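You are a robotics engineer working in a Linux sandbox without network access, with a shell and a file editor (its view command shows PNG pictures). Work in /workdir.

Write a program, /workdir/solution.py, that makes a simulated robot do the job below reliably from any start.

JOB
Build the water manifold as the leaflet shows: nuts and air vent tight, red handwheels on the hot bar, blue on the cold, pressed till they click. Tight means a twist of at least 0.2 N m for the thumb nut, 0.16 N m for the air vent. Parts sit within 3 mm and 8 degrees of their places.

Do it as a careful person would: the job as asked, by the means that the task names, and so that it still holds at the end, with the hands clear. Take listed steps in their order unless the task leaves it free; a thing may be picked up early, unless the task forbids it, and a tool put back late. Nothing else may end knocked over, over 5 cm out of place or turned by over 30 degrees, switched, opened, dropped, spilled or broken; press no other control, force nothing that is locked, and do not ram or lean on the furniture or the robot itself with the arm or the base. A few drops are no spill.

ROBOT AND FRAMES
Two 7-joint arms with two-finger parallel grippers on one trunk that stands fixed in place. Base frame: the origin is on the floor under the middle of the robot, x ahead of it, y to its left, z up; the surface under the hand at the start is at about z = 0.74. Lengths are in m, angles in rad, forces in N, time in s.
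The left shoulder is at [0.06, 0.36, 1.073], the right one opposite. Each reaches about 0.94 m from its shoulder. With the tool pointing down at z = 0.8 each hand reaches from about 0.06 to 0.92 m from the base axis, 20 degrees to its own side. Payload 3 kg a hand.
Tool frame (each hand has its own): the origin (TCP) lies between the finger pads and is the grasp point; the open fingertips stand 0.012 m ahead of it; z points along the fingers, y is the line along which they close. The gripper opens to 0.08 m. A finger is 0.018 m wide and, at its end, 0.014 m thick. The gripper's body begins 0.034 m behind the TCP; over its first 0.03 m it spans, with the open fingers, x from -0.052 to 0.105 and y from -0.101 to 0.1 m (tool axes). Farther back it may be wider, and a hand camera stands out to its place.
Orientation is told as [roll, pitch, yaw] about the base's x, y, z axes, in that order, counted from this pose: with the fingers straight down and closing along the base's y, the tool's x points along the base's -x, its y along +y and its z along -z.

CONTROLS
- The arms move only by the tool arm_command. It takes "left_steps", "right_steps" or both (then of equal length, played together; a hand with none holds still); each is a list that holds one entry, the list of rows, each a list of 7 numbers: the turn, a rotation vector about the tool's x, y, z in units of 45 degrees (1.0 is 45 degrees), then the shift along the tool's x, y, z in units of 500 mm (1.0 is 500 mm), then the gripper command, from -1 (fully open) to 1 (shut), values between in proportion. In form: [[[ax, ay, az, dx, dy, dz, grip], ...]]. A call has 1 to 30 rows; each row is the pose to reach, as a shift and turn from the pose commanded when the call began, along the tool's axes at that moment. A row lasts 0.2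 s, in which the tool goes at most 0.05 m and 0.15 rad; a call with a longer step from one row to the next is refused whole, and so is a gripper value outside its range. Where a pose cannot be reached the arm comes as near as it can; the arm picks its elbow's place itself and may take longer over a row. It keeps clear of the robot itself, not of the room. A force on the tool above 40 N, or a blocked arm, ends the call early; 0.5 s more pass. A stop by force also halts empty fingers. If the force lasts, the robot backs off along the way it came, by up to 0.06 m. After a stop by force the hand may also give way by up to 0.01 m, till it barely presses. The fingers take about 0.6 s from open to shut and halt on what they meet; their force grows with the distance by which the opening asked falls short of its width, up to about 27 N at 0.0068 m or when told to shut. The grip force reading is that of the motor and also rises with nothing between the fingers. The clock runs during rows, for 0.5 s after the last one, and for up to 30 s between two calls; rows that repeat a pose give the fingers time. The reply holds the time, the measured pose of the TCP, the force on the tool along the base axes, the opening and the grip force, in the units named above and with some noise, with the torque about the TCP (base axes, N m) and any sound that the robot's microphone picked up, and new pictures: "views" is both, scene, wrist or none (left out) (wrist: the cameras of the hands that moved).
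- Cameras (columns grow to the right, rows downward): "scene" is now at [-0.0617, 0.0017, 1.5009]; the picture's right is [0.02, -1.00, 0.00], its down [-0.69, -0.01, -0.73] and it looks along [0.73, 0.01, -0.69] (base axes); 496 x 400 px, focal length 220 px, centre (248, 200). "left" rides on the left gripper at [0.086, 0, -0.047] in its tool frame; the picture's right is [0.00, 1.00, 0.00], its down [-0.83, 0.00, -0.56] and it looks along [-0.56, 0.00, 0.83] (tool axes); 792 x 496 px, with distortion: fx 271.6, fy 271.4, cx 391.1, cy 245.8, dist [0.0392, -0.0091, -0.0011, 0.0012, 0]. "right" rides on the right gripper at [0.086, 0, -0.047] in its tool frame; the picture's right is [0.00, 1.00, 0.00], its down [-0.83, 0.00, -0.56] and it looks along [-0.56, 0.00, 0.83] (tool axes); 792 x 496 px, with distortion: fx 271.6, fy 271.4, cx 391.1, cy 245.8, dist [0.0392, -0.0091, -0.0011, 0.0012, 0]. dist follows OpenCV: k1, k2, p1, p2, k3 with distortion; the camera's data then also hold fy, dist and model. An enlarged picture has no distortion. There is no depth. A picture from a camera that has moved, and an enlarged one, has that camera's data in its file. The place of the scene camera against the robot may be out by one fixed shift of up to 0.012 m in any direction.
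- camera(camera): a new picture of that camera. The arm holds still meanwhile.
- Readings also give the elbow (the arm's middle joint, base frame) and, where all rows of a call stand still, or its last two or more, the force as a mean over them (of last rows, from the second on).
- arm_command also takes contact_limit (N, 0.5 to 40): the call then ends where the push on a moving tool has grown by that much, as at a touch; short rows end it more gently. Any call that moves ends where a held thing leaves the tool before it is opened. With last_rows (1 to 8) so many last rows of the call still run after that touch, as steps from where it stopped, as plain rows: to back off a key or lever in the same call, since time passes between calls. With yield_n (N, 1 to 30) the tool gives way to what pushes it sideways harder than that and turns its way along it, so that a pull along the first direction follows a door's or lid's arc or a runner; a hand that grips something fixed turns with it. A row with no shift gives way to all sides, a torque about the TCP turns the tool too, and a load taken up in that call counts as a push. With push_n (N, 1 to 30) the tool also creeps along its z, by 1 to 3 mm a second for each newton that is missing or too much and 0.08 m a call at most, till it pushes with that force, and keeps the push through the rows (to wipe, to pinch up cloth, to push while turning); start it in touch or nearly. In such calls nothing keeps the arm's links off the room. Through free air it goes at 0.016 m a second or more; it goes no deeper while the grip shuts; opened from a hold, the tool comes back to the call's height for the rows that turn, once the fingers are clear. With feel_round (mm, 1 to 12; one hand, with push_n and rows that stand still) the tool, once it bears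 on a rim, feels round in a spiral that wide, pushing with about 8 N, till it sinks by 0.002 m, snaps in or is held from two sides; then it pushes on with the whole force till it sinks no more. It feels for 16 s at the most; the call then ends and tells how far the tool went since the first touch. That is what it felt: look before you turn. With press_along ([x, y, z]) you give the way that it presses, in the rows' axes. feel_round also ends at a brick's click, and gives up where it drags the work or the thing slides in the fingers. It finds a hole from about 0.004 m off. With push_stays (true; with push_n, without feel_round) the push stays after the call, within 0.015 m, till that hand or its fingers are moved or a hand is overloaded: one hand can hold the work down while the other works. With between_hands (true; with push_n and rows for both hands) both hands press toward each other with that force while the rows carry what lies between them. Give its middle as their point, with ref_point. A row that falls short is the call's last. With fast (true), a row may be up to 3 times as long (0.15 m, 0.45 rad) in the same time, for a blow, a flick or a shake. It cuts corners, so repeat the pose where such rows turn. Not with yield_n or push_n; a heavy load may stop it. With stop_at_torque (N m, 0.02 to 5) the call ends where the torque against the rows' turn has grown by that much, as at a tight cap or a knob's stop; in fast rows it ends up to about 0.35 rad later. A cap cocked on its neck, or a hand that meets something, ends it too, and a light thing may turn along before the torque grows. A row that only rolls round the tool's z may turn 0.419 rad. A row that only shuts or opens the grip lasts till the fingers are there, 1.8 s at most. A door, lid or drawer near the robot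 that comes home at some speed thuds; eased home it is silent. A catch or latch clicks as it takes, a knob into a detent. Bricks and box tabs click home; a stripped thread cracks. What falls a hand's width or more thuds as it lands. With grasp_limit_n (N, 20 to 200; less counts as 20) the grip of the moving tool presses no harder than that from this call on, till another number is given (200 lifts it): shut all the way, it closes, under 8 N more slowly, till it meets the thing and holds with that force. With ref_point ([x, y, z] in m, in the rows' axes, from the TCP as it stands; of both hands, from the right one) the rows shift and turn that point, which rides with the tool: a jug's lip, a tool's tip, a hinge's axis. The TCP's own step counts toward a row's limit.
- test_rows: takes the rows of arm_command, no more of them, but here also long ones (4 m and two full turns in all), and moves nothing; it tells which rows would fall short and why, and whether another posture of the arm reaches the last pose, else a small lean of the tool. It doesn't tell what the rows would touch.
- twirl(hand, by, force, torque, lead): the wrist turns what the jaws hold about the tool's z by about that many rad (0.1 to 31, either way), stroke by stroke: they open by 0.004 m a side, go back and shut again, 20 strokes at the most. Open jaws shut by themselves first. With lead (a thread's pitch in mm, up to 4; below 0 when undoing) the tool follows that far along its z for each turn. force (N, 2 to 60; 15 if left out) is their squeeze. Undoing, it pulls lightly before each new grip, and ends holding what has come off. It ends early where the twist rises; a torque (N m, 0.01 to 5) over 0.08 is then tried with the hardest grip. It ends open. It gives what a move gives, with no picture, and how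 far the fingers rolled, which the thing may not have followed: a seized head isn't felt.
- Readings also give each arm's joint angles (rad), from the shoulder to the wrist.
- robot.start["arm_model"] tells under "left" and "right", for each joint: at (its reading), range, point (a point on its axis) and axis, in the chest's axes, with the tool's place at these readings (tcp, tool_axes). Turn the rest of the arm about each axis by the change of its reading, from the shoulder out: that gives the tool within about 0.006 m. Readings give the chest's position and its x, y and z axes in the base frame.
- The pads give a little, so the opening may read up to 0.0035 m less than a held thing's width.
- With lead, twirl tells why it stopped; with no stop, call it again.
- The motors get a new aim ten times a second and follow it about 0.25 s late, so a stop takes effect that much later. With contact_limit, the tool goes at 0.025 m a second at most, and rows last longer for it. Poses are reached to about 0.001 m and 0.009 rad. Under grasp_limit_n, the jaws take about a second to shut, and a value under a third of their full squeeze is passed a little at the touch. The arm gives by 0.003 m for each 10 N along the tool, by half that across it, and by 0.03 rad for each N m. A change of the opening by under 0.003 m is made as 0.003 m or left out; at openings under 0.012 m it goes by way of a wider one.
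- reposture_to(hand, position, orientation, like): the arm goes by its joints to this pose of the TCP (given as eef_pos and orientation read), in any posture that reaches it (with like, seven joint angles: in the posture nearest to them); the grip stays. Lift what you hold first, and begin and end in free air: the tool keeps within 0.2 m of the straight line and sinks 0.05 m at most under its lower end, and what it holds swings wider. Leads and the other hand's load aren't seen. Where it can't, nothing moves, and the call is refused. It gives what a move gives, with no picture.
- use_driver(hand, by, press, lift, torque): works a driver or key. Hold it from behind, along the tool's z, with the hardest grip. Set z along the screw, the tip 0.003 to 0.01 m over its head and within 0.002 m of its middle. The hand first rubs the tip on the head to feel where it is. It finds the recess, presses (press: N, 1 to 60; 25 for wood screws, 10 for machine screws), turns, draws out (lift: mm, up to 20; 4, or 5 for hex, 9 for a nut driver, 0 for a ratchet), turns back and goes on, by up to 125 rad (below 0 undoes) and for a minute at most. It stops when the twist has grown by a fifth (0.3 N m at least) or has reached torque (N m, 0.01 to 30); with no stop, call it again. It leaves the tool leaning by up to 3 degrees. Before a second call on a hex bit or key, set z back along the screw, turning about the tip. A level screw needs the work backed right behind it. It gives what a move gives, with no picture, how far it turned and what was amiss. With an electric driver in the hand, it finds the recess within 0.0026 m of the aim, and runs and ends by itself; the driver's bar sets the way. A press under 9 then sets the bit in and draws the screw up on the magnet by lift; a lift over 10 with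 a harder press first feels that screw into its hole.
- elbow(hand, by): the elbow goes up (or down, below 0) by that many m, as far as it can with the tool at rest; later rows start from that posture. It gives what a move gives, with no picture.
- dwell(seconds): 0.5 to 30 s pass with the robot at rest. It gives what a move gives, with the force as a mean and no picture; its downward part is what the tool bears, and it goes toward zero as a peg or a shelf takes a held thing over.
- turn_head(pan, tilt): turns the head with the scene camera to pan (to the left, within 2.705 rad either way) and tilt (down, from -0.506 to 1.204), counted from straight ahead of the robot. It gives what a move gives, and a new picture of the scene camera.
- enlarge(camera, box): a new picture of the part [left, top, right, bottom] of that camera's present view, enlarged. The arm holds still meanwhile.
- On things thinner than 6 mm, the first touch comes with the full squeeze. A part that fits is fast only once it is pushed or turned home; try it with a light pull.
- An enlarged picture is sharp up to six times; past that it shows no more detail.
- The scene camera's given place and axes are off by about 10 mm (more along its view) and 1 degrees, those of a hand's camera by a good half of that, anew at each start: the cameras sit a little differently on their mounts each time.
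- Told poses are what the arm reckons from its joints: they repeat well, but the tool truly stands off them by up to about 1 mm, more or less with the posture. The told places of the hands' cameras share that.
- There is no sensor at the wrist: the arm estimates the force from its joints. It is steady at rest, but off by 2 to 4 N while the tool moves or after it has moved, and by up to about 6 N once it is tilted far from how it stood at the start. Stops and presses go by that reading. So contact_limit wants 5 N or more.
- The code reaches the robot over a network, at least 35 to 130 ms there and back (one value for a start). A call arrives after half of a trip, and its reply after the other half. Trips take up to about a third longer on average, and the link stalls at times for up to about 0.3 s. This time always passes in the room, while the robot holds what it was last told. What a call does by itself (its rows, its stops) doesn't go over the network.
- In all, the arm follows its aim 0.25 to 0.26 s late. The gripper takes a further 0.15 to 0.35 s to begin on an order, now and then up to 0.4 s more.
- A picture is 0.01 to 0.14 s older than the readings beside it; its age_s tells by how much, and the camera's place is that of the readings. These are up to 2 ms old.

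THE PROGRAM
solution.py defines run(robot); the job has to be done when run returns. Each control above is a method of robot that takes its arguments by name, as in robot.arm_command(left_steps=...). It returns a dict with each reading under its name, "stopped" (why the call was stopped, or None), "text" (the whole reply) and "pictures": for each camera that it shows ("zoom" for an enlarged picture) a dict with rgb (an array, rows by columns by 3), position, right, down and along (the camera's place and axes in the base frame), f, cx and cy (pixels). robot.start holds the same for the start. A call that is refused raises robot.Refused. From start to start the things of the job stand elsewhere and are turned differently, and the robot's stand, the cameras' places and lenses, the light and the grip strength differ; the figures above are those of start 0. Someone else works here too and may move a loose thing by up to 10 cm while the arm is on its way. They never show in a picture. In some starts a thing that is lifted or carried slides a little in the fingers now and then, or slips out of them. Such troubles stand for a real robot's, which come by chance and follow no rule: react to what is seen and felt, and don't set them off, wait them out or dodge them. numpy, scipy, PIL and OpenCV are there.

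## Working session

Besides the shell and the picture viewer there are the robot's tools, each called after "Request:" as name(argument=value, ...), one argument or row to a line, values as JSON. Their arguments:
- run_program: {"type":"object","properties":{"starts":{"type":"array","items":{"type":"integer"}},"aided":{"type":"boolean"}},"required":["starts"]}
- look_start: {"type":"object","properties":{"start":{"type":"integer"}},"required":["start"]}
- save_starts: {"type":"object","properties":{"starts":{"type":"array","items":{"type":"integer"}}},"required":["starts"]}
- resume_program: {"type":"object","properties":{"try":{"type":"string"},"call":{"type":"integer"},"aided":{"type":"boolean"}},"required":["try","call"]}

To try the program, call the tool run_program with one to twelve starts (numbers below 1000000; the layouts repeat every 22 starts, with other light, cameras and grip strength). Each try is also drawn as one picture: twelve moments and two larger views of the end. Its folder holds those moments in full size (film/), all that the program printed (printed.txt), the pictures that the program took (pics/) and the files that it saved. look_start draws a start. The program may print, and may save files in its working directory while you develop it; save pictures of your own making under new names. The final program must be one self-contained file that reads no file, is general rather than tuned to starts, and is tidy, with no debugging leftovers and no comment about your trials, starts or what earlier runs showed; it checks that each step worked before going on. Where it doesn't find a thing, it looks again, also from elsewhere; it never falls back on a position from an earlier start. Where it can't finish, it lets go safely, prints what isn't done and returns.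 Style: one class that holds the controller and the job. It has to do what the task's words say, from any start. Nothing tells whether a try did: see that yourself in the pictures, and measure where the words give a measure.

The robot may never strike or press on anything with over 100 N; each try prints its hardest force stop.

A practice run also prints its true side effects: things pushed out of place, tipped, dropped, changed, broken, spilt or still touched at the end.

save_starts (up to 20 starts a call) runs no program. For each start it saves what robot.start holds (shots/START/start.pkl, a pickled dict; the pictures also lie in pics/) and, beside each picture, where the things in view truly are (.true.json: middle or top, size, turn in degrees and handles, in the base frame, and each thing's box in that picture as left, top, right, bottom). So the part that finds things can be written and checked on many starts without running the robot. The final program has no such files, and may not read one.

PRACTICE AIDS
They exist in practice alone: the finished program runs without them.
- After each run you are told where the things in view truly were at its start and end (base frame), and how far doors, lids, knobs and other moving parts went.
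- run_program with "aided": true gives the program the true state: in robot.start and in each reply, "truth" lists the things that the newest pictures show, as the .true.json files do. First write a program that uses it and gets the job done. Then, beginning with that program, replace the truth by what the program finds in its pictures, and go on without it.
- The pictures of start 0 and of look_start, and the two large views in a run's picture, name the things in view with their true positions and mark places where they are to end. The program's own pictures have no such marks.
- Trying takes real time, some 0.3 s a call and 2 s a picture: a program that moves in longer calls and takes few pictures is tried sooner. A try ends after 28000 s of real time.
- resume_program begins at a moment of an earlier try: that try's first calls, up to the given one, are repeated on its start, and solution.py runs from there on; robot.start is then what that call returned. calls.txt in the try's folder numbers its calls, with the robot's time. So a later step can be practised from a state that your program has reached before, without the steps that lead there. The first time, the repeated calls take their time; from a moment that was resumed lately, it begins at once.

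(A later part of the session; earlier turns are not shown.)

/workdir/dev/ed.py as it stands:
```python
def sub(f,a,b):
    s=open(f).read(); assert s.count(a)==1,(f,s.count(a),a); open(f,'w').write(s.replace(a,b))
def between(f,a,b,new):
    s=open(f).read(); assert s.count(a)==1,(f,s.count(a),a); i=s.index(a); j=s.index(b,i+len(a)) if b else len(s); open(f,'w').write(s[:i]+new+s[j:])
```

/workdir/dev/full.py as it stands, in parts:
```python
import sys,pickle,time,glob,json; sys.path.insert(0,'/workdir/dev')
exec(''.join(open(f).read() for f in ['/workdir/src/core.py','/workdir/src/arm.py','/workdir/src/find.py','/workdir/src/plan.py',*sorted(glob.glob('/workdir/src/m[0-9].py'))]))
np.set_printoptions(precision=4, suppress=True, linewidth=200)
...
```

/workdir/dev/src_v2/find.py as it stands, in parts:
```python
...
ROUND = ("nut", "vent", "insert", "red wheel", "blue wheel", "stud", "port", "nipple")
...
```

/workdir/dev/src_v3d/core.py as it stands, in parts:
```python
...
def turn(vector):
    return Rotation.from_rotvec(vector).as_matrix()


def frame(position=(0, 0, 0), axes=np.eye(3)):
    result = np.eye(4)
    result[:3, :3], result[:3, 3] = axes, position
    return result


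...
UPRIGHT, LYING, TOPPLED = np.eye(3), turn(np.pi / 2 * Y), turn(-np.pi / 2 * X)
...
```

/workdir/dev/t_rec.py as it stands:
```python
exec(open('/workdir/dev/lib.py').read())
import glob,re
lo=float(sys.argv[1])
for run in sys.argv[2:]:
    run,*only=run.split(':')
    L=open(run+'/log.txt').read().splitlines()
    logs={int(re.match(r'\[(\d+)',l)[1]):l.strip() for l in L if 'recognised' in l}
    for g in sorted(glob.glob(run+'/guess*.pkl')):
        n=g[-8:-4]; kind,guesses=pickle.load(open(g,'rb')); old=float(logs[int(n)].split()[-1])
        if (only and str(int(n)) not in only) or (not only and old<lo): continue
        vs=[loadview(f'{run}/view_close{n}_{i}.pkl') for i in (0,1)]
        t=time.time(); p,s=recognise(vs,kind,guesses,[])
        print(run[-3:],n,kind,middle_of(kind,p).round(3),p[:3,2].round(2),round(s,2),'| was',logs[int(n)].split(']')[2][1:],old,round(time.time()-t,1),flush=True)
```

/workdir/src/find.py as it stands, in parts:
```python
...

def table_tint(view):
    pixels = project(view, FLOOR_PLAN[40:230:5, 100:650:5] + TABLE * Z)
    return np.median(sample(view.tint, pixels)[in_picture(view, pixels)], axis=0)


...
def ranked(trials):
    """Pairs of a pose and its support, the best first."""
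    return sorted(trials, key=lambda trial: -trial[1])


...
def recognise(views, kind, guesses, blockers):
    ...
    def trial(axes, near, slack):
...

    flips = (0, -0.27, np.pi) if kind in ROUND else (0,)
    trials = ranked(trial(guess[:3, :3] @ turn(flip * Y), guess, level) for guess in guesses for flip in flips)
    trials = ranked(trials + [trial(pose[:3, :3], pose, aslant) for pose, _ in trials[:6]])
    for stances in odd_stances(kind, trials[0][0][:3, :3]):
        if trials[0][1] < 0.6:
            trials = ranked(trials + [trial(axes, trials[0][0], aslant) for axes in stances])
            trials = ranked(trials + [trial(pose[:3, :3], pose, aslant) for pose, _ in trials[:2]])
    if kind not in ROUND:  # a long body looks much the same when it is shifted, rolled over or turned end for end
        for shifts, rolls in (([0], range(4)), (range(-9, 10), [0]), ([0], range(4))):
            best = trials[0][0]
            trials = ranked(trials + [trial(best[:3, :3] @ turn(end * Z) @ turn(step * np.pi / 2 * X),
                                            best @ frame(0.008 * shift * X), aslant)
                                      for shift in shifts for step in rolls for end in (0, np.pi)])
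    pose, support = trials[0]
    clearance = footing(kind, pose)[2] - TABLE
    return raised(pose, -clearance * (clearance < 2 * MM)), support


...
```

```bash
cd /workdir && python3 - <<'E'
exec(open('dev/ed.py').read())
f='src/find.py'
between(f,'''    if kind not in ROUND:  # a long body''','''    pose, support = trials[0]
    clearance''','''    for _ in range(0 if kind in ROUND else 6):
        best, support = trials[0]
        trials = ranked(trials + [trial(best[:3, :3] @ axes, best @ frame(shift), aslant) for shift, axes in VARIANTS])
        if trials[0][1] < support + 0.02:
            break
''')
sub(f,'''

def table_tint(view):''','''# Shifts and turns that leave a long part looking much the same.
VARIANTS = [*((0.008 * step * X, turn(end * Z)) for step in range(-9, 10) for end in (0, np.pi)),
            *((0 * X, turn(end * Z) @ turn(step * np.pi / 2 * X)) for step in (1, 2, 3) for end in (0, np.pi)),
            *((0.007 * step * way, UPRIGHT) for step in (-2, -1, 1, 2) for way in (Y, Z)),
            *((0 * X, turn(step * way)) for step in (-2, -1, 1, 2) for way in (0.25 * X, 0.06 * Y, 0.05 * Z))]


def table_tint(view):''')
E
cat > /tmp/r.sh <<'E'
cd /workdir; export OMP_NUM_THREADS=1
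python3 dev/t_rec.py 0 runs/034_start12:111 runs/034_start6:156 runs/034_start19:188:194:201:224:246 runs/034_start16:105:117:138 > /tmp/r1.txt 2>&1 &
python3 dev/t_rec.py 0 runs/034_start5:105:111:116:135:170:194:254:363:375 runs/034_start14:248 runs/034_start9:125 > /tmp/r2.txt 2>&1; wait; cat /tmp/r1.txt /tmp/r2.txt | cut -c1-130
E
bash /tmp/r.sh
```

```text
t12 0111 hot bar [0.81  0.263 0.765] [ 0.01  1.   -0.  ] 0.78 | was [0.   0.02 1.   0.53 21.9
rt6 0156 hot bar [0.76  0.266 0.767] [ 0.01 -1.    0.  ] 0.58 | was [-0.01  0.02  1.   0.44 30.5
t19 0188 cold bar [ 0.611 -0.074  0.79 ] [-0.05  0.48  0.88] 0.5 | was [-0.28 -0.76  0.59 0.29 42.4
t19 0194 cold bar [ 0.578 -0.071  0.779] [0.17 0.78 0.6 ] 0.29 | was [0.16 0.65 0.74 0.28 34.9
t19 0201 cold bar [ 0.614 -0.075  0.769] [0.1  0.43 0.9 ] 0.21 | was [-0.34 -0.94  0.04 0.2 19.7
t19 0224 cold bar [ 0.552 -0.054  0.764] [0.03 0.07 1.  ] 0.2 | was [-0.16 -0.27  0.95 0.2 19.1
t19 0246 cold bar [ 0.744 -0.111  0.8  ] [ 0.33  0.87 -0.37] 0.56 | was [0.11 0.71 0.7  0.32 39.9
t16 0105 hot bar [0.77  0.175 0.778] [-0.96  0.14 -0.22] 0.23 | was [ 0.98 -0.16 -0.05 0.24 18.0
t16 0117 hot bar [0.776 0.217 0.795] [0.14 0.21 0.97] 0.75 | was [ 0.99 -0.15  0.04 0.26 59.5
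t16 0138 hot bar [0.776 0.217 0.795] [0.14 0.21 0.97] 0.79 | was [-0.1  -0.22 -0.97 0.65 65.0
rt5 0105 hot bar [0.772 0.214 0.797] [0.16 0.22 0.96] 0.69 | was [0.16 0.1  0.98 0.27 30.5
rt5 0111 hot bar [0.771 0.164 0.78 ] [-0.07 -0.05 -1.  ] 0.26 | was [-0.13 -0.13 -0.98 0.26 19.7
rt5 0116 hot bar [0.772 0.214 0.797] [0.16 0.22 0.96] 0.68 | was [-0.03 -0.08 -1.   0.27 51.0
rt5 0135 hot bar [0.772 0.214 0.797] [0.16 0.22 0.96] 0.72 | was [-0.98  0.15  0.16 0.33 57.0
rt5 0170 hot bar [0.781 0.248 0.773] [ 0.1 -0.   1. ] 0.28 | was [0.2  0.05 0.98 0.3 16.9
rt5 0194 hot bar [0.778 0.215 0.792] [-0.11 -0.23 -0.97] 0.66 | was [ 0.11  0.09 -0.99 0.24 34.1
rt5 0254 hot bar [0.781 0.247 0.774] [0.22 0.05 0.98] 0.29 | was [0.15 0.21 0.97 0.57 17.5
rt5 0363 clamp [0.711 0.45  0.815] [-0.05 -0.01 -1.  ] 0.3 | was [-0.26 -0.02  0.97 0.32 12.8
rt5 0375 clamp [0.673 0.289 0.754] [-0.28 -0.95  0.16] 0.86 | was [-0.28 -0.95  0.15 0.84 30.5
t14 0248 clamp [0.663 0.303 0.75 ] [ 0.02 -0.11 -0.99] 0.78 | was [ 0.03 -0.12 -0.99 0.77 9.0
rt9 0125 hot bar [0.792 0.265 0.763] [-0.  0.  1.] 0.72 | was [0. 0. 1. 0.71 9.9
```

```bash
cd /workdir; sed -i "s/^PROB = .*/PROB = {'hot bar': 0, 'cold bar': 0, 'clamp': 0.3, 'nut': 0.4, 'vent': 0.5}/" dev/d_inject.py && python3 mk.py dev dev/d_inject.py && awk 'length>120' src/[a-f]*.py src/m*.py src/plan.py | grep -v "log(\|traced\|pickle" | head
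```

```text
        extra = [l for l in r['text'].splitlines() if not l.startswith(('left_', 'right_', 'time_s', 'chest', 'head', 'left joints', 'right joints'))]
    for q in project(view, outline(view, body, p, blockers)[0][::4]): cv2.circle(im, tuple((q * 8).astype(int)), 6, (0, 255, 0), -1, cv2.LINE_AA, 3)
def pitch_of(h, p): return round(float(attitude(h, p)[0] @ turn(attitude(h, p)[1] * Z) @ -Y), 2), round(float(roll(h, p)), 2)
```

Request:
run_program(
  starts=[0,2,5,8,11,13,17,20],
  aided=true,
)

```text
start 0: the program ran to its end; ended at 4662 s after 1683 calls; force stops 0; side effects: none; picture: runs/035_start0/film.png
truly, at the start (base frame, m): manifold mounting board middle [0.727, 0.059, 0.782], turned -87.0 degrees; hot manifold bar middle [0.748, 0.29, 0.763], turned -2.0 degrees; valve insert middle [0.788, 0.486, 0.763], turned -60.0 degrees; valve insert middle [0.813, 0.443, 0.763], turned -60.0 degrees; valve insert middle [0.838, 0.4, 0.763], turned -60.0 degrees; cold manifold bar middle [0.756, -0.173, 0.763], turned 2.0 degrees; valve insert middle [0.832, 0.511, 0.763], turned -60.0 degrees; valve insert middle [0.857, 0.468, 0.763], turned -60.0 degrees; valve insert middle [0.882, 0.425, 0.763], turned -60.0 degrees; clamp bar middle [0.716, 0.425, 0.749], turned 4.0 degrees; clamp bar middle [0.632, 0.439, 0.749], turned 3.0 degrees; red handwheel middle [0.905, -0.268, 0.748], turned -106.0 degrees; red handwheel middle [0.749, -0.308, 0.748], turned -79.0 degrees; red handwheel middle [0.845, -0.399, 0.748], turned -104.0 degrees; blue handwheel middle [0.773, -0.247, 0.748], turned -90.0 degrees; blue handwheel middle [0.819, -0.33, 0.748], turned -80.0 degrees
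truly, at the end (base frame, m): manifold mounting board middle [0.654, 0.055, 0.782], turned -90.0 degrees; hot manifold bar middle [0.694, 0.055, 0.787], turned -90.0 degrees; valve insert middle [0.704, 0.131, 0.817], turned -90.0 degrees; valve insert middle [0.945, 0.114, 0.753], turned 147.0 degrees; valve insert middle [0.704, 0.071, 0.817], turned -77.0 degrees; cold manifold bar middle [0.595, 0.055, 0.787], turned -90.0 degrees; valve insert middle [0.703, 0.013, 0.818], turned -75.0 degrees; valve insert middle [0.604, 0.132, 0.817], turned -44.0 degrees; valve insert middle [0.605, 0.072, 0.817], turned -91.0 degrees; clamp bar middle [0.653, -0.033, 0.797], turned -90.0 degrees; clamp bar middle [0.655, 0.177, 0.797], turned -91.0 degrees; red handwheel middle [0.704, 0.071, 0.836], turned -83.0 degrees; red handwheel middle [0.766, -0.076, 0.748], turned -156.0 degrees; red handwheel middle [0.698, -0.393, 0.748], turned -101.0 degrees; blue handwheel middle [0.697, -0.247, 0.748], turned -77.0 degrees; blue handwheel middle [0.819, -0.33, 0.748], turned -80.0 degrees
Trouble: injected drop.
Trouble: injected drop.
Trouble: injected drop.
Trouble: injected drop.
Trouble: no hand can bring the right cold insert to its place.
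Trouble: no hand can bring the right cold insert to its place.
Trouble: no hand can bring the right cold insert to its place.
Trouble: no insert is to be seen.
Trouble: the right hand does not reach its place.
Trouble: injected drop.
Trouble: the right hand was stopped on its way (stopped in row 5 (right hand): the held thing left the tool; the commanded pose is now the measured one).
Trouble: the right hand does not reach its place.
Trouble: injected drop.
Trouble: the right hand does not reach its place.
Trouble: the right hand does not reach its place.
Trouble: no hand can bring the right red handwheel to its place.
Trouble: no hand can bring the right red handwheel to its place.
Trouble: no hand can bring the right red handwheel to its place.
Trouble: the right hand was stopped on its way (stopped in row 16 (right hand): the held thing left the tool; the commanded pose is now the measured one).
Trouble: the right hand does not reach its place.
Trouble: injected drop.
Trouble: the right hand does not reach its place.
Trouble: the right hand does not reach its place.
Trouble: the fingers met something on the way down to the blue wheel.
Trouble: the fingers met something on the way down to the blue wheel.
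Trouble: the fingers met something on the way down to the blue wheel.

start 2: the program ran to its end; ended at 7690 s after 2595 calls; force stops 0; side effects: manifold wheel on the floor; picture: runs/035_start2/film.png
truly, at the start (base frame, m): manifold mounting board middle [0.794, 0.047, 0.782], turned -89.0 degrees; hot manifold bar middle [0.769, 0.282, 0.763], turned 6.0 degrees; valve insert middle [0.804, 0.47, 0.763], turned -91.0 degrees; valve insert middle [0.803, 0.42, 0.763], turned -91.0 degrees; valve insert middle [0.803, 0.37, 0.763], turned -91.0 degrees; cold manifold bar middle [0.821, -0.182, 0.763], turned -2.0 degrees; valve insert middle [0.854, 0.47, 0.763], turned -91.0 degrees; valve insert middle [0.853, 0.42, 0.763], turned -91.0 degrees; valve insert middle [0.853, 0.37, 0.763], turned -91.0 degrees; clamp bar middle [0.71, 0.465, 0.749], turned -2.0 degrees; clamp bar middle [0.632, 0.457, 0.749], turned 9.0 degrees; red handwheel middle [0.813, -0.264, 0.748], turned -98.0 degrees; red handwheel middle [0.759, -0.331, 0.748], turned -92.0 degrees; red handwheel middle [0.876, -0.265, 0.748], turned -101.0 degrees; blue handwheel middle [0.754, -0.249, 0.748], turned -75.0 degrees; blue handwheel middle [0.829, -0.328, 0.748], turned -78.0 degrees
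truly, at the end (base frame, m): manifold mounting board middle [0.705, 0.046, 0.782], turned -89.0 degrees; hot manifold bar middle [0.745, 0.047, 0.787], turned -89.0 degrees; valve insert middle [0.754, 0.064, 0.817], turned -119.0 degrees; valve insert middle [0.948, 0.108, 0.752], turned -3.0 degrees; valve insert middle [0.753, 0.124, 0.817], turned -119.0 degrees; cold manifold bar middle [0.645, 0.046, 0.787], turned -89.0 degrees; valve insert middle [0.655, 0.063, 0.817], turned -150.0 degrees; valve insert middle [0.654, 0.123, 0.817], turned -120.0 degrees; valve insert middle [0.756, 0.004, 0.817], turned -159.0 degrees; clamp bar middle [0.706, -0.042, 0.797], turned -89.0 degrees; clamp bar middle [0.703, 0.167, 0.797], turned -89.0 degrees; red handwheel middle [0.631, -0.261, 0.748], turned -110.0 degrees; red handwheel middle [0.856, -0.077, 0.748], turned -115.0 degrees; red handwheel middle [0.697, -0.264, 0.748], turned -110.0 degrees; blue handwheel middle [0.696, -0.329, 0.748], turned -23.0 degrees; blue handwheel middle [0.829, -0.328, 0.748], turned -78.0 degrees
Trouble: injected drop.
Trouble: injected drop.
Trouble: injected drop.
Trouble: injected drop.
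Trouble: injected drop.
Trouble: injected drop.
Trouble: the insert is not where it was.
Trouble: no insert is to be seen.
Trouble: no insert is to be seen.
Trouble: no hand can bring the right cold insert to its place.
Trouble: the right hand does not reach its place.
Trouble: injected drop.
Trouble: the right hand does not reach its place.
Trouble: the right hand does not reach its place.
Trouble: the right hand does not reach its place.
Trouble: the right hand does not reach its place.
Trouble: injected drop.
Trouble: the right hand does not reach its place.
Trouble: the right hand does not reach its place.
Trouble: the red wheel is not where it was.
Trouble: the fingers met something on the way down to the red wheel.
Trouble: the fingers met something on the way down to the red wheel.
Trouble: injected drop.
Trouble: the right hand does not reach its place.
Trouble: the right hand does not reach its place.
Trouble: the right hand does not reach its place.
Trouble: the right hand does not reach its place.
Trouble: injected drop.
Trouble: the right hand does not reach its place.
Trouble: the right hand does not reach its place.

start 5: the program ran to its end; ended at 3446 s after 1360 calls; force stops 0; side effects: none; picture: runs/035_start5/film.png
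truly, at the start (base frame, m): manifold mounting board middle [0.72, 0.061, 0.782], turned -87.0 degrees; hot manifold bar middle [0.772, 0.297, 0.763], turned 2.0 degrees; valve insert middle [0.84, 0.5, 0.763], turned -117.0 degrees; valve insert middle [0.817, 0.455, 0.763], turned -117.0 degrees; valve insert middle [0.794, 0.411, 0.763], turned -117.0 degrees; cold manifold bar middle [0.73, -0.167, 0.763], turned -4.0 degrees; valve insert middle [0.884, 0.477, 0.763], turned -117.0 degrees; valve insert middle [0.861, 0.432, 0.763], turned -117.0 degrees; valve insert middle [0.838, 0.388, 0.763], turned -117.0 degrees; clamp bar middle [0.711, 0.422, 0.749], turned 4.0 degrees; clamp bar middle [0.65, 0.443, 0.749], turned -1.0 degrees; red handwheel middle [0.918, -0.276, 0.748], turned -62.0 degrees; red handwheel middle [0.718, -0.311, 0.748], turned -66.0 degrees; red handwheel middle [0.908, -0.343, 0.748], turned -109.0 degrees; blue handwheel middle [0.787, -0.24, 0.748], turned -91.0 degrees; blue handwheel middle [0.845, -0.312, 0.748], turned -83.0 degrees
truly, at the end (base frame, m): manifold mounting board middle [0.656, 0.06, 0.782], turned -90.0 degrees; hot manifold bar middle [0.697, 0.059, 0.787], turned -90.0 degrees; valve insert middle [0.606, 0.135, 0.817], turned -149.0 degrees; valve insert middle [0.707, 0.076, 0.817], turned 113.0 degrees; valve insert middle [0.706, 0.136, 0.817], turned 91.0 degrees; cold manifold bar middle [0.597, 0.059, 0.787], turned -90.0 degrees; valve insert middle [0.606, 0.076, 0.817], turned -165.0 degrees; valve insert middle [0.641, 0.103, 0.765], turned 177.0 degrees; valve insert middle [0.707, 0.016, 0.817], turned -149.0 degrees; clamp bar middle [0.656, -0.029, 0.797], turned -90.0 degrees;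 clamp bar middle [0.656, 0.18, 0.797], turned -91.0 degrees; red handwheel middle [0.918, -0.276, 0.748], turned -62.0 degrees; red handwheel middle [0.707, 0.016, 0.836], turned -21.0 degrees; red handwheel middle [0.784, 0.014, 0.748], turned -79.0 degrees; blue handwheel middle [0.606, 0.076, 0.836], turned 69.0 degrees; blue handwheel middle [0.845, -0.312, 0.748], turned -83.0 degrees
Trouble: the left hand was stopped on its way (stopped in row 10 (left hand): the held thing left the tool; the commanded pose is now the measured one).
Trouble: injected drop.
Trouble: injected drop.
Trouble: no hand can bring the right nut to its place.
Trouble: no hand can bring the right nut to its place.
Trouble: no hand can bring the right nut to its place.
Trouble: no hand can bring the right nut to its place.
Trouble: injected drop.
Trouble: injected drop.
Trouble: injected drop.
Trouble: no hand can bring the right cold insert to its place.
Trouble: no hand can bring the right cold insert to its place.
Trouble: no hand can bring the right cold insert to its place.
Trouble: no hand can bring the right cold insert to its place.
Trouble: the right hand does not reach its place.
Trouble: injected drop.
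Trouble: the right hand does not reach its place.
Trouble: the right hand does not reach its place.
Trouble: the right hand does not reach its place.
Trouble: injected drop.
Trouble: the fingers met something on the way down to the red wheel.
Trouble: the fingers met something on the way down to the red wheel.
Trouble: injected drop.
Trouble: the fingers met something on the way down to the red wheel.
Trouble: injected drop.
Trouble: injected drop.

start 8: the program ran to its end; ended at 3142 s after 1295 calls; force stops 0; side effects: none; picture: runs/035_start8/film.png
truly, at the start (base frame, m): manifold mounting board middle [0.77, 0.06, 0.782], turned -93.0 degrees; hot manifold bar middle [0.778, 0.302, 0.763], turned -1.0 degrees; valve insert middle [0.802, 0.486, 0.763], turned -78.0 degrees; valve insert middle [0.812, 0.438, 0.763], turned -78.0 degrees; valve insert middle [0.823, 0.389, 0.763], turned -78.0 degrees; cold manifold bar middle [0.811, -0.181, 0.763], turned -1.0 degrees; valve insert middle [0.851, 0.497, 0.763], turned -78.0 degrees; valve insert middle [0.861, 0.448, 0.763], turned -78.0 degrees; valve insert middle [0.872, 0.399, 0.763], turned -78.0 degrees; clamp bar middle [0.71, 0.431, 0.749], turned -4.0 degrees; clamp bar middle [0.607, 0.436, 0.749], turned -11.0 degrees; red handwheel middle [0.88, -0.247, 0.748], turned -64.0 degrees; red handwheel middle [0.758, -0.32, 0.748], turned -81.0 degrees; red handwheel middle [0.818, -0.412, 0.748], turned -98.0 degrees; blue handwheel middle [0.758, -0.249, 0.748], turned -68.0 degrees; blue handwheel middle [0.911, -0.338, 0.748], turned -103.0 degrees
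truly, at the end (base frame, m): manifold mounting board middle [0.655, 0.062, 0.782], turned -91.0 degrees; hot manifold bar middle [0.696, 0.062, 0.787], turned -91.0 degrees; valve insert middle [0.707, 0.138, 0.817], turned 14.0 degrees; valve insert middle [0.706, 0.078, 0.817], turned -121.0 degrees; valve insert middle [0.705, 0.017, 0.817], turned -106.0 degrees; cold manifold bar middle [0.596, 0.063, 0.787], turned -91.0 degrees; valve insert middle [0.607, 0.139, 0.817], turned -121.0 degrees; valve insert middle [0.606, 0.079, 0.817], turned -136.0 degrees; valve insert middle [0.605, 0.02, 0.817], turned -119.0 degrees; clamp bar middle [0.654, -0.026, 0.797], turned -91.0 degrees; clamp bar middle [0.657, 0.183, 0.797], turned -90.0 degrees; red handwheel middle [0.706, 0.078, 0.836], turned 5.0 degrees; red handwheel middle [0.966, 0.051, 0.748], turned -113.0 degrees; red handwheel middle [0.707, 0.138, 0.836], turned -61.0 degrees; blue handwheel middle [0.605, 0.079, 0.836], turned 8.0 degrees; blue handwheel middle [0.604, 0.019, 0.836], turned -60.0 degrees
Trouble: injected drop.
Trouble: injected drop.
Trouble: injected drop.
Trouble: the left hand was stopped on its way (stopped in row 8 (left hand): the held thing left the tool; the commanded pose is now the measured one).
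Trouble: injected drop.
Trouble: injected drop.
Trouble: the right hand was stopped on its way (stopped in row 4 (right hand): the held thing left the tool; the commanded pose is now the measured one).
Trouble: injected drop.
Trouble: no red wheel is to be seen.
Trouble: no red wheel is to be seen.
Trouble: no red wheel is to be seen.
Trouble: no red wheel is to be seen.
Trouble: injected drop.
Trouble: injected drop.

start 11: the program ran to its end; ended at 6410 s after 2263 calls; force stops 0; side effects: manifold valve on the floor; manifold valve on the floor; picture: runs/035_start11/film.png
truly, at the start (base frame, m): manifold mounting board middle [0.771, 0.051, 0.782], turned -77.0 degrees; hot manifold bar middle [0.751, 0.286, 0.763], turned 0.0 degrees; valve insert middle [0.851, 0.485, 0.763], turned -120.0 degrees; valve insert middle [0.826, 0.441, 0.763], turned -120.0 degrees; valve insert middle [0.801, 0.398, 0.763], turned -120.0 degrees; cold manifold bar middle [0.753, -0.182, 0.763], turned -1.0 degrees; valve insert middle [0.894, 0.46, 0.763], turned -120.0 degrees; valve insert middle [0.87, 0.416, 0.763], turned -120.0 degrees; valve insert middle [0.845, 0.373, 0.763], turned -120.0 degrees; clamp bar middle [0.718, 0.407, 0.749], turned 3.0 degrees; clamp bar middle [0.62, 0.41, 0.749], turned -10.0 degrees; red handwheel middle [0.934, -0.254, 0.748], turned -125.0 degrees; red handwheel middle [0.822, -0.27, 0.748], turned -87.0 degrees; red handwheel middle [0.866, -0.415, 0.748], turned -128.0 degrees; blue handwheel middle [0.765, -0.265, 0.748], turned -103.0 degrees; blue handwheel middle [0.874, -0.349, 0.748], turned -116.0 degrees
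truly, at the end (base frame, m): manifold mounting board middle [0.704, 0.043, 0.782], turned -88.0 degrees; hot manifold bar middle [0.745, 0.044, 0.787], turned -88.0 degrees; valve insert middle [-0.301, 0.284, 0.012], turned 89.0 degrees; valve insert middle [0.754, 0.06, 0.817], turned -45.0 degrees; valve insert middle [0.751, 0.12, 0.817], turned 43.0 degrees; cold manifold bar middle [0.645, 0.041, 0.787], turned -88.0 degrees; valve insert middle [0.723, 0.24, 0.012], turned -92.0 degrees; valve insert middle [0.653, 0.118, 0.817], turned -133.0 degrees; valve insert middle [0.756, 0.0, 0.817], turned 156.0 degrees; clamp bar middle [0.707, -0.046, 0.797], turned -88.0 degrees; clamp bar middle [0.699, 0.163, 0.797], turned 92.0 degrees; red handwheel middle [0.934, -0.254, 0.748], turned -125.0 degrees; red handwheel middle [0.824, -0.107, 0.748], turned -55.0 degrees; red handwheel middle [0.697, -0.167, 0.748], turned -112.0 degrees; blue handwheel middle [0.697, -0.168, 0.765], turned -102.0 degrees; blue handwheel middle [0.874, -0.349, 0.748], turned -116.0 degrees
Trouble: injected drop.
Trouble: injected drop.
Trouble: injected drop.
Trouble: injected drop.
Trouble: the left hand was stopped on its way (stopped in row 4 (left hand): the held thing left the tool; the commanded pose is now the measured one).
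Trouble: injected drop.
Trouble: the insert is not where it was.
Trouble: injected drop.
Trouble: no insert is to be seen.
Trouble: no insert is to be seen.
Trouble: no insert is to be seen.
Trouble: no insert is to be seen.
Trouble: no insert is to be seen.
Trouble: no insert is to be seen.
Trouble: injected drop.
Trouble: the right hand does not reach its place.
Trouble: the right hand does not reach its place.
Trouble: the right hand was stopped on its way (stopped in row 17 (right hand): the held thing left the tool; the commanded pose is now the measured one).
Trouble: injected drop.
Trouble: the right hand does not reach its place.
Trouble: the right hand does not reach its place.
Trouble: the right hand does not reach its place.
Trouble: injected drop.
Trouble: the fingers met something on the way down to the red wheel.
Trouble: the right hand does not reach its place.
Trouble: the right hand does not reach its place.
Trouble: the right hand does not reach its place.
Trouble: the right hand does not reach its place.
Trouble: injected drop.
Trouble: the right hand does not reach its place.

start 13: the program ran to its end; ended at 428 s after 205 calls; force stops 0; side effects: none; picture: runs/035_start13/film.png
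truly, at the start (base frame, m): manifold mounting board middle [0.718, 0.053, 0.782], turned -93.0 degrees; hot manifold bar middle [0.734, 0.283, 0.763], turned 3.0 degrees; valve insert middle [0.783, 0.478, 0.763], turned -79.0 degrees; valve insert middle [0.793, 0.429, 0.763], turned -79.0 degrees; valve insert middle [0.803, 0.38, 0.763], turned -79.0 degrees; cold manifold bar middle [0.758, -0.191, 0.763], turned -1.0 degrees; valve insert middle [0.832, 0.488, 0.763], turned -79.0 degrees; valve insert middle [0.842, 0.439, 0.763], turned -79.0 degrees; valve insert middle [0.852, 0.39, 0.763], turned -79.0 degrees; clamp bar middle [0.711, 0.41, 0.749], turned 6.0 degrees; clamp bar middle [0.624, 0.451, 0.749], turned 2.0 degrees; red handwheel middle [0.894, -0.261, 0.748], turned -111.0 degrees; red handwheel middle [0.831, -0.26, 0.748], turned -107.0 degrees; red handwheel middle [0.929, -0.382, 0.748], turned -58.0 degrees; blue handwheel middle [0.772, -0.259, 0.748], turned -67.0 degrees; blue handwheel middle [0.736, -0.325, 0.748], turned -99.0 degrees
truly, at the end (base frame, m): manifold mounting board middle [0.703, 0.055, 0.782], turned -90.0 degrees; hot manifold bar middle [0.743, 0.054, 0.787], turned -90.0 degrees; valve insert middle [0.783, 0.478, 0.763], turned -79.0 degrees; valve insert middle [0.793, 0.429, 0.763], turned -79.0 degrees; valve insert middle [0.803, 0.38, 0.763], turned -79.0 degrees; cold manifold bar middle [0.644, 0.055, 0.787], turned -90.0 degrees; valve insert middle [0.832, 0.488, 0.763], turned -79.0 degrees; valve insert middle [0.842, 0.439, 0.763], turned -79.0 degrees; valve insert middle [0.852, 0.39, 0.763], turned -79.0 degrees; clamp bar middle [0.703, 0.177, 0.797], turned -90.0 degrees; clamp bar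 middle [0.685, 0.279, 0.749], turned -62.0 degrees; red handwheel middle [0.894, -0.261, 0.748], turned -111.0 degrees; red handwheel middle [0.831, -0.26, 0.748], turned -107.0 degrees; red handwheel middle [0.929, -0.382, 0.748], turned -58.0 degrees; blue handwheel middle [0.772, -0.259, 0.748], turned -67.0 degrees; blue handwheel middle [0.736, -0.325, 0.748], turned -99.0 degrees
Trouble: the right hand was stopped on its way (stopped in row 11 (right hand): the held thing left the tool; the commanded pose is now the measured one).
Trouble: injected drop.
Trouble: no hand can bring the right clamp to its place.
Trouble: no hand can bring the right clamp to its place.
Trouble: no hand can bring the right clamp to its place.
Trouble: no hand can bring the right clamp to its place.

start 17: the program ran to its end; ended at 6701 s after 2260 calls; force stops 0; side effects: none; picture: runs/035_start17/film.png
truly, at the start (base frame, m): manifold mounting board middle [0.713, 0.045, 0.782], turned -97.0 degrees; hot manifold bar middle [0.76, 0.283, 0.763], turned 3.0 degrees; valve insert middle [0.851, 0.518, 0.763], turned -111.0 degrees; valve insert middle [0.832, 0.472, 0.763], turned -111.0 degrees; valve insert middle [0.814, 0.425, 0.763], turned -111.0 degrees; cold manifold bar middle [0.766, -0.18, 0.763], turned 0.0 degrees; valve insert middle [0.897, 0.5, 0.763], turned -111.0 degrees; valve insert middle [0.879, 0.454, 0.763], turned -111.0 degrees; valve insert middle [0.861, 0.407, 0.763], turned -111.0 degrees; clamp bar middle [0.722, 0.456, 0.749], turned 16.0 degrees; clamp bar middle [0.637, 0.451, 0.749], turned 1.0 degrees; red handwheel middle [0.876, -0.25, 0.748], turned -106.0 degrees; red handwheel middle [0.763, -0.317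, 0.748], turned -82.0 degrees; red handwheel middle [0.821, -0.427, 0.748], turned -59.0 degrees; blue handwheel middle [0.798, -0.259, 0.748], turned -86.0 degrees; blue handwheel middle [0.825, -0.335, 0.748], turned -90.0 degrees
truly, at the end (base frame, m): manifold mounting board middle [0.654, 0.049, 0.782], turned -90.0 degrees; hot manifold bar middle [0.694, 0.049, 0.787], turned -90.0 degrees; valve insert middle [0.824, -0.045, 0.761], turned -152.0 degrees; valve insert middle [0.704, 0.125, 0.817], turned -135.0 degrees; valve insert middle [0.977, 0.079, 0.752], turned -9.0 degrees; cold manifold bar middle [0.594, 0.05, 0.787], turned -90.0 degrees; valve insert middle [0.603, 0.126, 0.817], turned -136.0 degrees; valve insert middle [0.703, 0.007, 0.819], turned -153.0 degrees; valve insert middle [0.702, 0.065, 0.818], turned -136.0 degrees; clamp bar middle [0.654, -0.039, 0.797], turned -90.0 degrees; clamp bar middle [0.653, 0.171, 0.797], turned -90.0 degrees; red handwheel middle [0.694, -0.247, 0.748], turned -78.0 degrees; red handwheel middle [0.695, -0.168, 0.748], turned 87.0 degrees; red handwheel middle [0.687, -0.388, 0.748], turned -68.0 degrees; blue handwheel middle [0.798, -0.259, 0.748], turned -86.0 degrees; blue handwheel middle [0.825, -0.335, 0.748], turned -90.0 degrees
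Trouble: the hot bar is not seen between the fingers.
Trouble: injected drop.
Trouble: injected drop.
Trouble: the left hand does not reach its place.
Trouble: the fingers met something on the way down to the insert.
Trouble: the fingers met something on the way down to the insert.
Trouble: the fingers met something on the way down to the insert.
Trouble: the fingers met something on the way down to the insert.
Trouble: the fingers met something on the way down to the insert.
Trouble: the fingers met something on the way down to the insert.
Trouble: the fingers met something on the way down to the insert.
Trouble: the fingers met something on the way down to the insert.
Trouble: the right hand does not reach its place.
Trouble: injected drop.
Trouble: the right hand does not reach its place.
Trouble: the right hand does not reach its place.
Trouble: injected drop.
Trouble: the fingers met something on the way down to the red wheel.
Trouble: the right hand does not reach its place.
Trouble: the right hand does not reach its place.
Trouble: the right hand does not reach its place.
Trouble: injected drop.
Trouble: the right hand does not reach its place.
Trouble: the right hand does not reach its place.
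Trouble: the right hand does not reach its place.
Trouble: the blue wheel is not where it was.

start 20: the program ran to its end; ended at 5804 s after 2251 calls; force stops 2, the hardest at 44 N; side effects: manifold valve on the floor; picture: runs/035_start20/film.png
truly, at the start (base frame, m): manifold mounting board middle [0.758, 0.057, 0.782], turned -87.0 degrees; hot manifold bar middle [0.787, 0.292, 0.763], turned -3.0 degrees; valve insert middle [0.824, 0.503, 0.763], turned -96.0 degrees; valve insert middle [0.819, 0.454, 0.763], turned -96.0 degrees; valve insert middle [0.814, 0.404, 0.763], turned -96.0 degrees; cold manifold bar middle [0.754, -0.165, 0.763], turned -2.0 degrees; valve insert middle [0.874, 0.498, 0.763], turned -96.0 degrees; valve insert middle [0.869, 0.448, 0.763], turned -96.0 degrees; valve insert middle [0.864, 0.399, 0.763], turned -96.0 degrees; clamp bar middle [0.739, 0.425, 0.749], turned 1.0 degrees; clamp bar middle [0.606, 0.447, 0.749], turned 1.0 degrees; red handwheel middle [0.847, -0.241, 0.748], turned -124.0 degrees; red handwheel middle [0.774, -0.316, 0.748], turned -89.0 degrees; red handwheel middle [0.818, -0.403, 0.748], turned -69.0 degrees; blue handwheel middle [0.788, -0.253, 0.748], turned -102.0 degrees; blue handwheel middle [0.833, -0.339, 0.748], turned -65.0 degrees
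truly, at the end (base frame, m): manifold mounting board middle [0.705, 0.056, 0.782], turned -89.0 degrees; hot manifold bar middle [0.745, 0.056, 0.787], turned -89.0 degrees; valve insert middle [0.754, 0.133, 0.817], turned -92.0 degrees; valve insert middle [0.755, 0.073, 0.817], turned 44.0 degrees; valve insert middle [0.756, 0.013, 0.817], turned -124.0 degrees; cold manifold bar middle [0.646, 0.055, 0.787], turned -89.0 degrees; valve insert middle [0.655, 0.071, 0.817], turned -135.0 degrees; valve insert middle [0.691, 0.295, 0.012], turned 108.0 degrees; valve insert middle [0.655, 0.131, 0.817], turned -119.0 degrees; clamp bar middle [0.707, -0.033, 0.797], turned -89.0 degrees; clamp bar middle [0.702, 0.176, 0.797], turned -89.0 degrees; red handwheel middle [0.7, -0.151, 0.748], turned 73.0 degrees; red handwheel middle [0.867, -0.021, 0.748], turned 14.0 degrees; red handwheel middle [0.817, -0.148, 0.748], turned -40.0 degrees; blue handwheel middle [0.699, -0.152, 0.782], turned 0.0 degrees; blue handwheel middle [0.833, -0.339, 0.748], turned -65.0 degrees
Trouble: the clamp is not where it was.
Trouble: injected drop.
Trouble: injected drop.
Trouble: the nut is not where it was.
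Trouble: injected drop.
Trouble: no hand can bring the right nut to its place.
Trouble: no hand can bring the right nut to its place.
Trouble: injected drop.
Trouble: the fingers met something on the way down to the insert.
Trouble: injected drop.
Trouble: the insert is not where it was.
Trouble: injected drop.
Trouble: injected drop.
Trouble: the left hand was stopped on its way (stopped in row 2 (left hand): the force on the tool passed its limit at 40 N (the readings are from after the stop); the commanded pose is now the measured one).
Trouble: injected drop.
Trouble: no insert is to be seen.
Trouble: no insert is to be seen.
Trouble: no insert is to be seen.
Trouble: injected drop.
Trouble: the right hand does not reach its place.
Trouble: the right hand does not reach its place.
Trouble: the right hand does not reach its place.
Trouble: the right hand does not reach its place.
Trouble: injected drop.
Trouble: the fingers met something on the way down to the red wheel.
Trouble: the right hand does not reach its place.
Trouble: injected drop.
Trouble: the right hand does not reach its place.
Trouble: the right hand does not reach its place.
Trouble: the right hand does not reach its place.
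Trouble: injected drop.
Trouble: the right hand does not reach its place.
Trouble: the right hand does not reach its place.
Trouble: the right hand does not reach its place.
Trouble: injected drop.
Trouble: the right hand does not reach its place.
Trouble: the right hand does not reach its place.
Trouble: the right hand does not reach its place.
```

```bash
cd /workdir; n=$(grep -m1 "does not reach" runs/035_start5/log.txt | sed 's/^\[\([0-9]*\)\].*/\1/'); W=150 dev/lg.sh 035_start5 $((n-22)) $n | grep -v spotted; cat src/arm.py | head -80
```

```text
[1024] ac left pos [0.7712 0.371  0.9243] w 0.0799 g 0.0 F [-1.5, 0.7, -1.5]
[1025] ac left pos [0.7712 0.3712 0.9246] w 0.0799 g 0.1 F [-1.0, 0.9, -1.8]
[1026]   recognised insert [0.7597 0.3744 0.8153] [-0.32 -0.84  0.44] foot 61.2 sup 0.06
[1026] > plan right cold insert NONE
[1026] TROUBLE no hand can bring the right cold insert to its place
[1026] LOST right cold insert
[1026] ===== left red handwheel
[1027] ac left pos [0.5596 0.5002 0.9995] w 0.0799 g 0.0 F [1.0, -0.2, -1.2]
[1028] ac right pos [ 0.6901 -0.2802  1.0322] w 0.0799 g 0.1 F [2.1, 1.6, 0.8]
[1029] > plan left red handwheel right grip 1 [ 0.7177 -0.3106  0.7398] (0.15, 0.34) (0.15, 0.39) cost 0.4 LAST
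[1030] ac right pos [0.6446 0.0615 0.9434] w 0.0799 g 0.1 F [1.5, 1.3, 0.4] | right hand out of reach, approached as far as the arm can: row 10 (row 1
[1031]   fit insert [0.7063 0.1355 0.7967] d [ 0.94 -1.25  0.66] turn [0. 0. 0.] sup 0.97
[1032] ac right pos [ 0.649  -0.2921  0.8993] w 0.0799 g 0.0 F [2.6, 1.4, 0.4]
[1033]   fit red wheel [ 0.7175 -0.3107  0.7403] d [-0.18 -0.11  0.47] turn [0. 0. 0.] sup 0.92
[1034] ac right pos [ 0.716  -0.3102  0.7904] w 0.0468 g 0.1 F [1.8, 0.6, 0.0]
[1035]   fit red wheel [ 0.7177 -0.3107  0.7404] d [ 0.24 -0.01  0.53] turn [0. 0. 0.] sup 0.99
[1036] ac right {'contact_limit': 10} pos [ 0.7162 -0.3101  0.7565] w 0.0468 g 0.0 F [2.0, 3.4, 0.7]
[1037] ac right pos [ 0.7163 -0.3102  0.7566] w 0.0317 g 33.2 F [1.9, 2.3, 0.8]
[1038]   fit red wheel [ 0.7182 -0.3105  0.7408] d [0.64 0.07 0.95] turn [ 0.001  0.002 -0.   ] sup 1.0
[1038]   fit red wheel [ 0.7182 -0.3105  0.7408] d [0.66 0.07 0.97] turn [ 0.     0.001 -0.   ] sup 1.0
[1039] ac right pos [ 0.7165 -0.3106  0.7738] w 0.0317 g 33.0 F [1.8, 2.3, 0.8]
[1040] ac right pos [ 0.7608 -0.03    0.8314] w 0.0317 g 33.1 F [3.0, 0.5, -0.1] | right hand out of reach, approached as far as the arm can: row 17 (
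[1041] ac right pos [ 0.7345 -0.0048  0.8284] w 0.0317 g 33.2 F [2.2, 1.7, 0.4]
[1042]   fit red wheel [ 0.7361 -0.004   0.8126] d [0.39 0.36 0.93] turn [-0.003  0.009  0.   ] sup 1.0
[1042]   fit red wheel [ 0.7361 -0.004   0.8126] d [0.4  0.37 0.94] turn [-0.003  0.01   0.   ] sup 1.0
[1043] ac right pos [ 0.7345 -0.0047  0.8286] w 0.0317 g 33.2 F [2.1, 1.8, 0.1] | right hand out of reach, approached as far as the arm can: row 1 (ro
[1044] ac right pos [ 0.7345 -0.0047  0.8285] w 0.0317 g 32.6 F [2.0, 1.8, 0.3] | right hand out of reach, approached as far as the arm can: row 1 (ro
[1045] ac right pos [ 0.7345 -0.0047  0.8285] w 0.0317 g 33.1 F [2.1, 1.8, 0.2] | right hand out of reach, approached as far as the arm can: row 1 (ro
[1045] TROUBLE the right hand does not reach its place


# ---------------------------------------------------------------- hands

SIDE = {"left": 1, "right": -1}
MOUNT = frame((0.086, 0, -0.047), turn(-0.5973 * Y) @ turn(np.pi / 2 * Z))
DOWNWARD = np.diag([1.0, -1.0, -1.0])
FULL_OPENING = 0.08


def wrap(angle):
    return (angle + np.pi) % (2 * np.pi) - np.pi


def heading(vector):
    return np.arctan2(vector[1], vector[0])


def shoulder(hand):
    return np.array([0.06, 0.36 * SIDE[hand], 1.073])


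def stretch(pose):
    """How far a pose lies from the nearer shoulder, seen from above."""
    return min(gap(pose, frame(shoulder(hand))) for hand in SIDE)


def bearing(hand, point):
    return heading(point - shoulder(hand))


def tool_axes(facing, tilt=0.0):
    """Fingers down with the camera toward facing; a tilt swings the fingertips that way too."""
    return turn(facing * Z) @ turn(-tilt * Y) @ DOWNWARD


def raised(pose, height):
    return frame(pose[:3, 3] + height * Z, pose[:3, :3])


def at_height(pose, height):
    return raised(pose, height - pose[2, 3])


def attitude(hand, pose):
    """A tool's lean (a level rotation vector) and its facing, unwrapped within the wrist's range."""
    axis = np.cross(-Z, pose[:3, 2])
    lean = unit(axis) * np.arctan2(np.linalg.norm(axis), -pose[2, 2])
    middle = bearing(hand, pose[:3, 3]) + 2.35 * SIDE[hand]
    return lean, middle + wrap(heading(turn(-lean) @ pose[:3, 0]) - middle)


def roll(hand, pose):
    """How far the tool's facing is turned from straight out toward the hand's own side."""
    return SIDE[hand] * (attitude(hand, pose)[1] - bearing(hand, pose[:3, 3]))


def spare_reach(hand, pose):
    """How much farther the wrist could go; below zero where the pose is out of reach or beyond the wrist's range."""
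    offset = pose[:3, 3] - 0.207 * pose[:3, 2] - shoulder(hand)
    along = offset @ pose[:3, 2]
    across = np.linalg.norm(offset - along * pose[:3, 2]) - 0.088
    span = np.hypot(along, across)
    bend = np.arctan2(across, along) - np.arccos(min((span ** 2 + 0.0476) / (0.7856 * span), 1)) - 0.212
    return 0.712 - span if span > 0.712 or bend > -0.54 and -0.4 < roll(hand, pose) < 5.1 else -1.0


def path(hand, start, end, count):
    """Poses from start to end that roll the wrist the way round that it can go."""
    (lean, facing), (end_lean, end_facing) = attitude(hand, start), attitude(hand, end)
    return [frame(start[:3, 3] + share * (end[:3, 3] - start[:3, 3]),
                  turn(lean + share * (end_lean - lean)) @ tool_axes(facing + share * (end_facing - facing)))
            for share in np.arange(1, count + 1) / count]


def row_count(hand, start, end, step):
    (lean, facing), (end_lean, end_facing) = attitude(hand, start), attitude(hand, end)
    swing = np.hypot(np.linalg.norm(end_lean - lean), end_facing - facing)
    return int(np.ceil(max(np.linalg.norm(end[:3, 3] - start[:3, 3]) / step, swing / 0.12, 1)))
```

```bash
cd /workdir && grep -h "^\[1030\]\|^\[1040\]\|^\[1043\]" runs/035_start5/log.txt | cut -d'|' -f2 | cut -c1-600; echo; for s in 0 2 5 11 17 20; do echo "-- $s first right out-of-reach: $(grep -m3 'right hand out of reach' runs/035_start$s/log.txt | cut -c1-62 | tr '\n' ' ')"; done; echo; grep -c "out of reach" runs/032_*/log.txt; grep -h "out of reach" runs/035_*/log.txt | sed 's/.*as the arm can: //; s/[0-9.]\+/N/g' | cut -c1-200 | sort | uniq -c | sort -rn | head
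```

```text
 right hand out of reach, approached as far as the arm can: row 10 (row 10: joint 1 at its end (1 is at the shoulder); short by 0.02 m and 0.017 rad)
 right hand out of reach, approached as far as the arm can: row 17 (row 17: joint 1 at its end (1 is at the shoulder); short by 0.016 m and 0.0 rad)
 right hand out of reach, approached as far as the arm can: row 1 (row 1: joint 1 at its end (1 is at the shoulder); short by 0.037 m and 0.0 rad)

-- 0 first right out-of-reach: [755] arm_command right {} pos [ 0.7213 -0.0129  0.9232] w 0.0 [853] arm_command right {} pos [0.7163 0.0078 0.9031] w 0.0798 [983] arm_command right {} pos [0.6568 0.0615 1.0191] w 0.0798 
-- 2 first right out-of-reach: [635] arm_command right {} pos [ 0.735  -0.0062  0.9273] w 0.0 [640] arm_command right {} pos [0.6553 0.0367 0.923 ] w 0.0797 [647] arm_command right {} pos [0.7028 0.0278 0.9032] w 0.0797 
-- 5 first right out-of-reach: [384] arm_command right {} pos [0.6474 0.0574 0.9   ] w 0.0799 [445] arm_command right {} pos [0.6516 0.0513 0.9006] w 0.0799 [688] arm_command right {} pos [0.6518 0.0522 0.8994] w 0.0799 
-- 11 first right out-of-reach: [1056] arm_command right {} pos [0.7072 0.0166 0.9228] w 0.079 [1161] arm_command right {} pos [0.7103 0.0131 0.9025] w 0.079 [1175] arm_command right {} pos [ 0.721  -0.0001  0.904 ] w 0. 
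-- 17 first right out-of-reach: [527] arm_command right {} pos [0.6946 0.0416 0.9029] w 0.08 g [532] arm_command right {} pos [0.707  0.0366 0.9259] w 0.08 g [539] arm_command right {} pos [0.7021 0.023  0.9222] w 0.08 g 
-- 20 first right out-of-reach: [1437] arm_command right {} pos [0.6916 0.0462 0.9022] w 0.080 [1442] arm_command right {} pos [0.7139 0.0101 0.9031] w 0.080 [1470] arm_command right {} pos [ 0.7209 -0.0062  0.9045] w 0. 

runs/032_start112/log.txt:0
runs/032_start113/log.txt:0
runs/032_start114/log.txt:0
runs/032_start115/log.txt:0
runs/032_start116/log.txt:0
runs/032_start117/log.txt:0
runs/032_start118/log.txt:0
runs/032_start119/log.txt:0
runs/032_start120/log.txt:0
runs/032_start121/log.txt:0
runs/032_start122/log.txt:0
runs/032_start123/log.txt:0
    429 row N (row N: joint N at its end (N is at the shoulder); short by N m and N rad)
     92 row N (row N: joint N at its end (N is at the shoulder); short by N m and N rad) stops so far: N, the hardest at N N
     25 row N (row N: joint N, N at its end (N is at the shoulder); short by N m and N rad)
     14 row N (row N: joint N, N at its end (N is at the shoulder); short by N m and N rad) stops so far: N, the hardest at N N
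      1 row N (row N: the arm would meet the other arm; short by N m and N rad)
      1 row N (row N: joint N at its end (N is at the shoulder); short by N m and N rad) heard: thud
```

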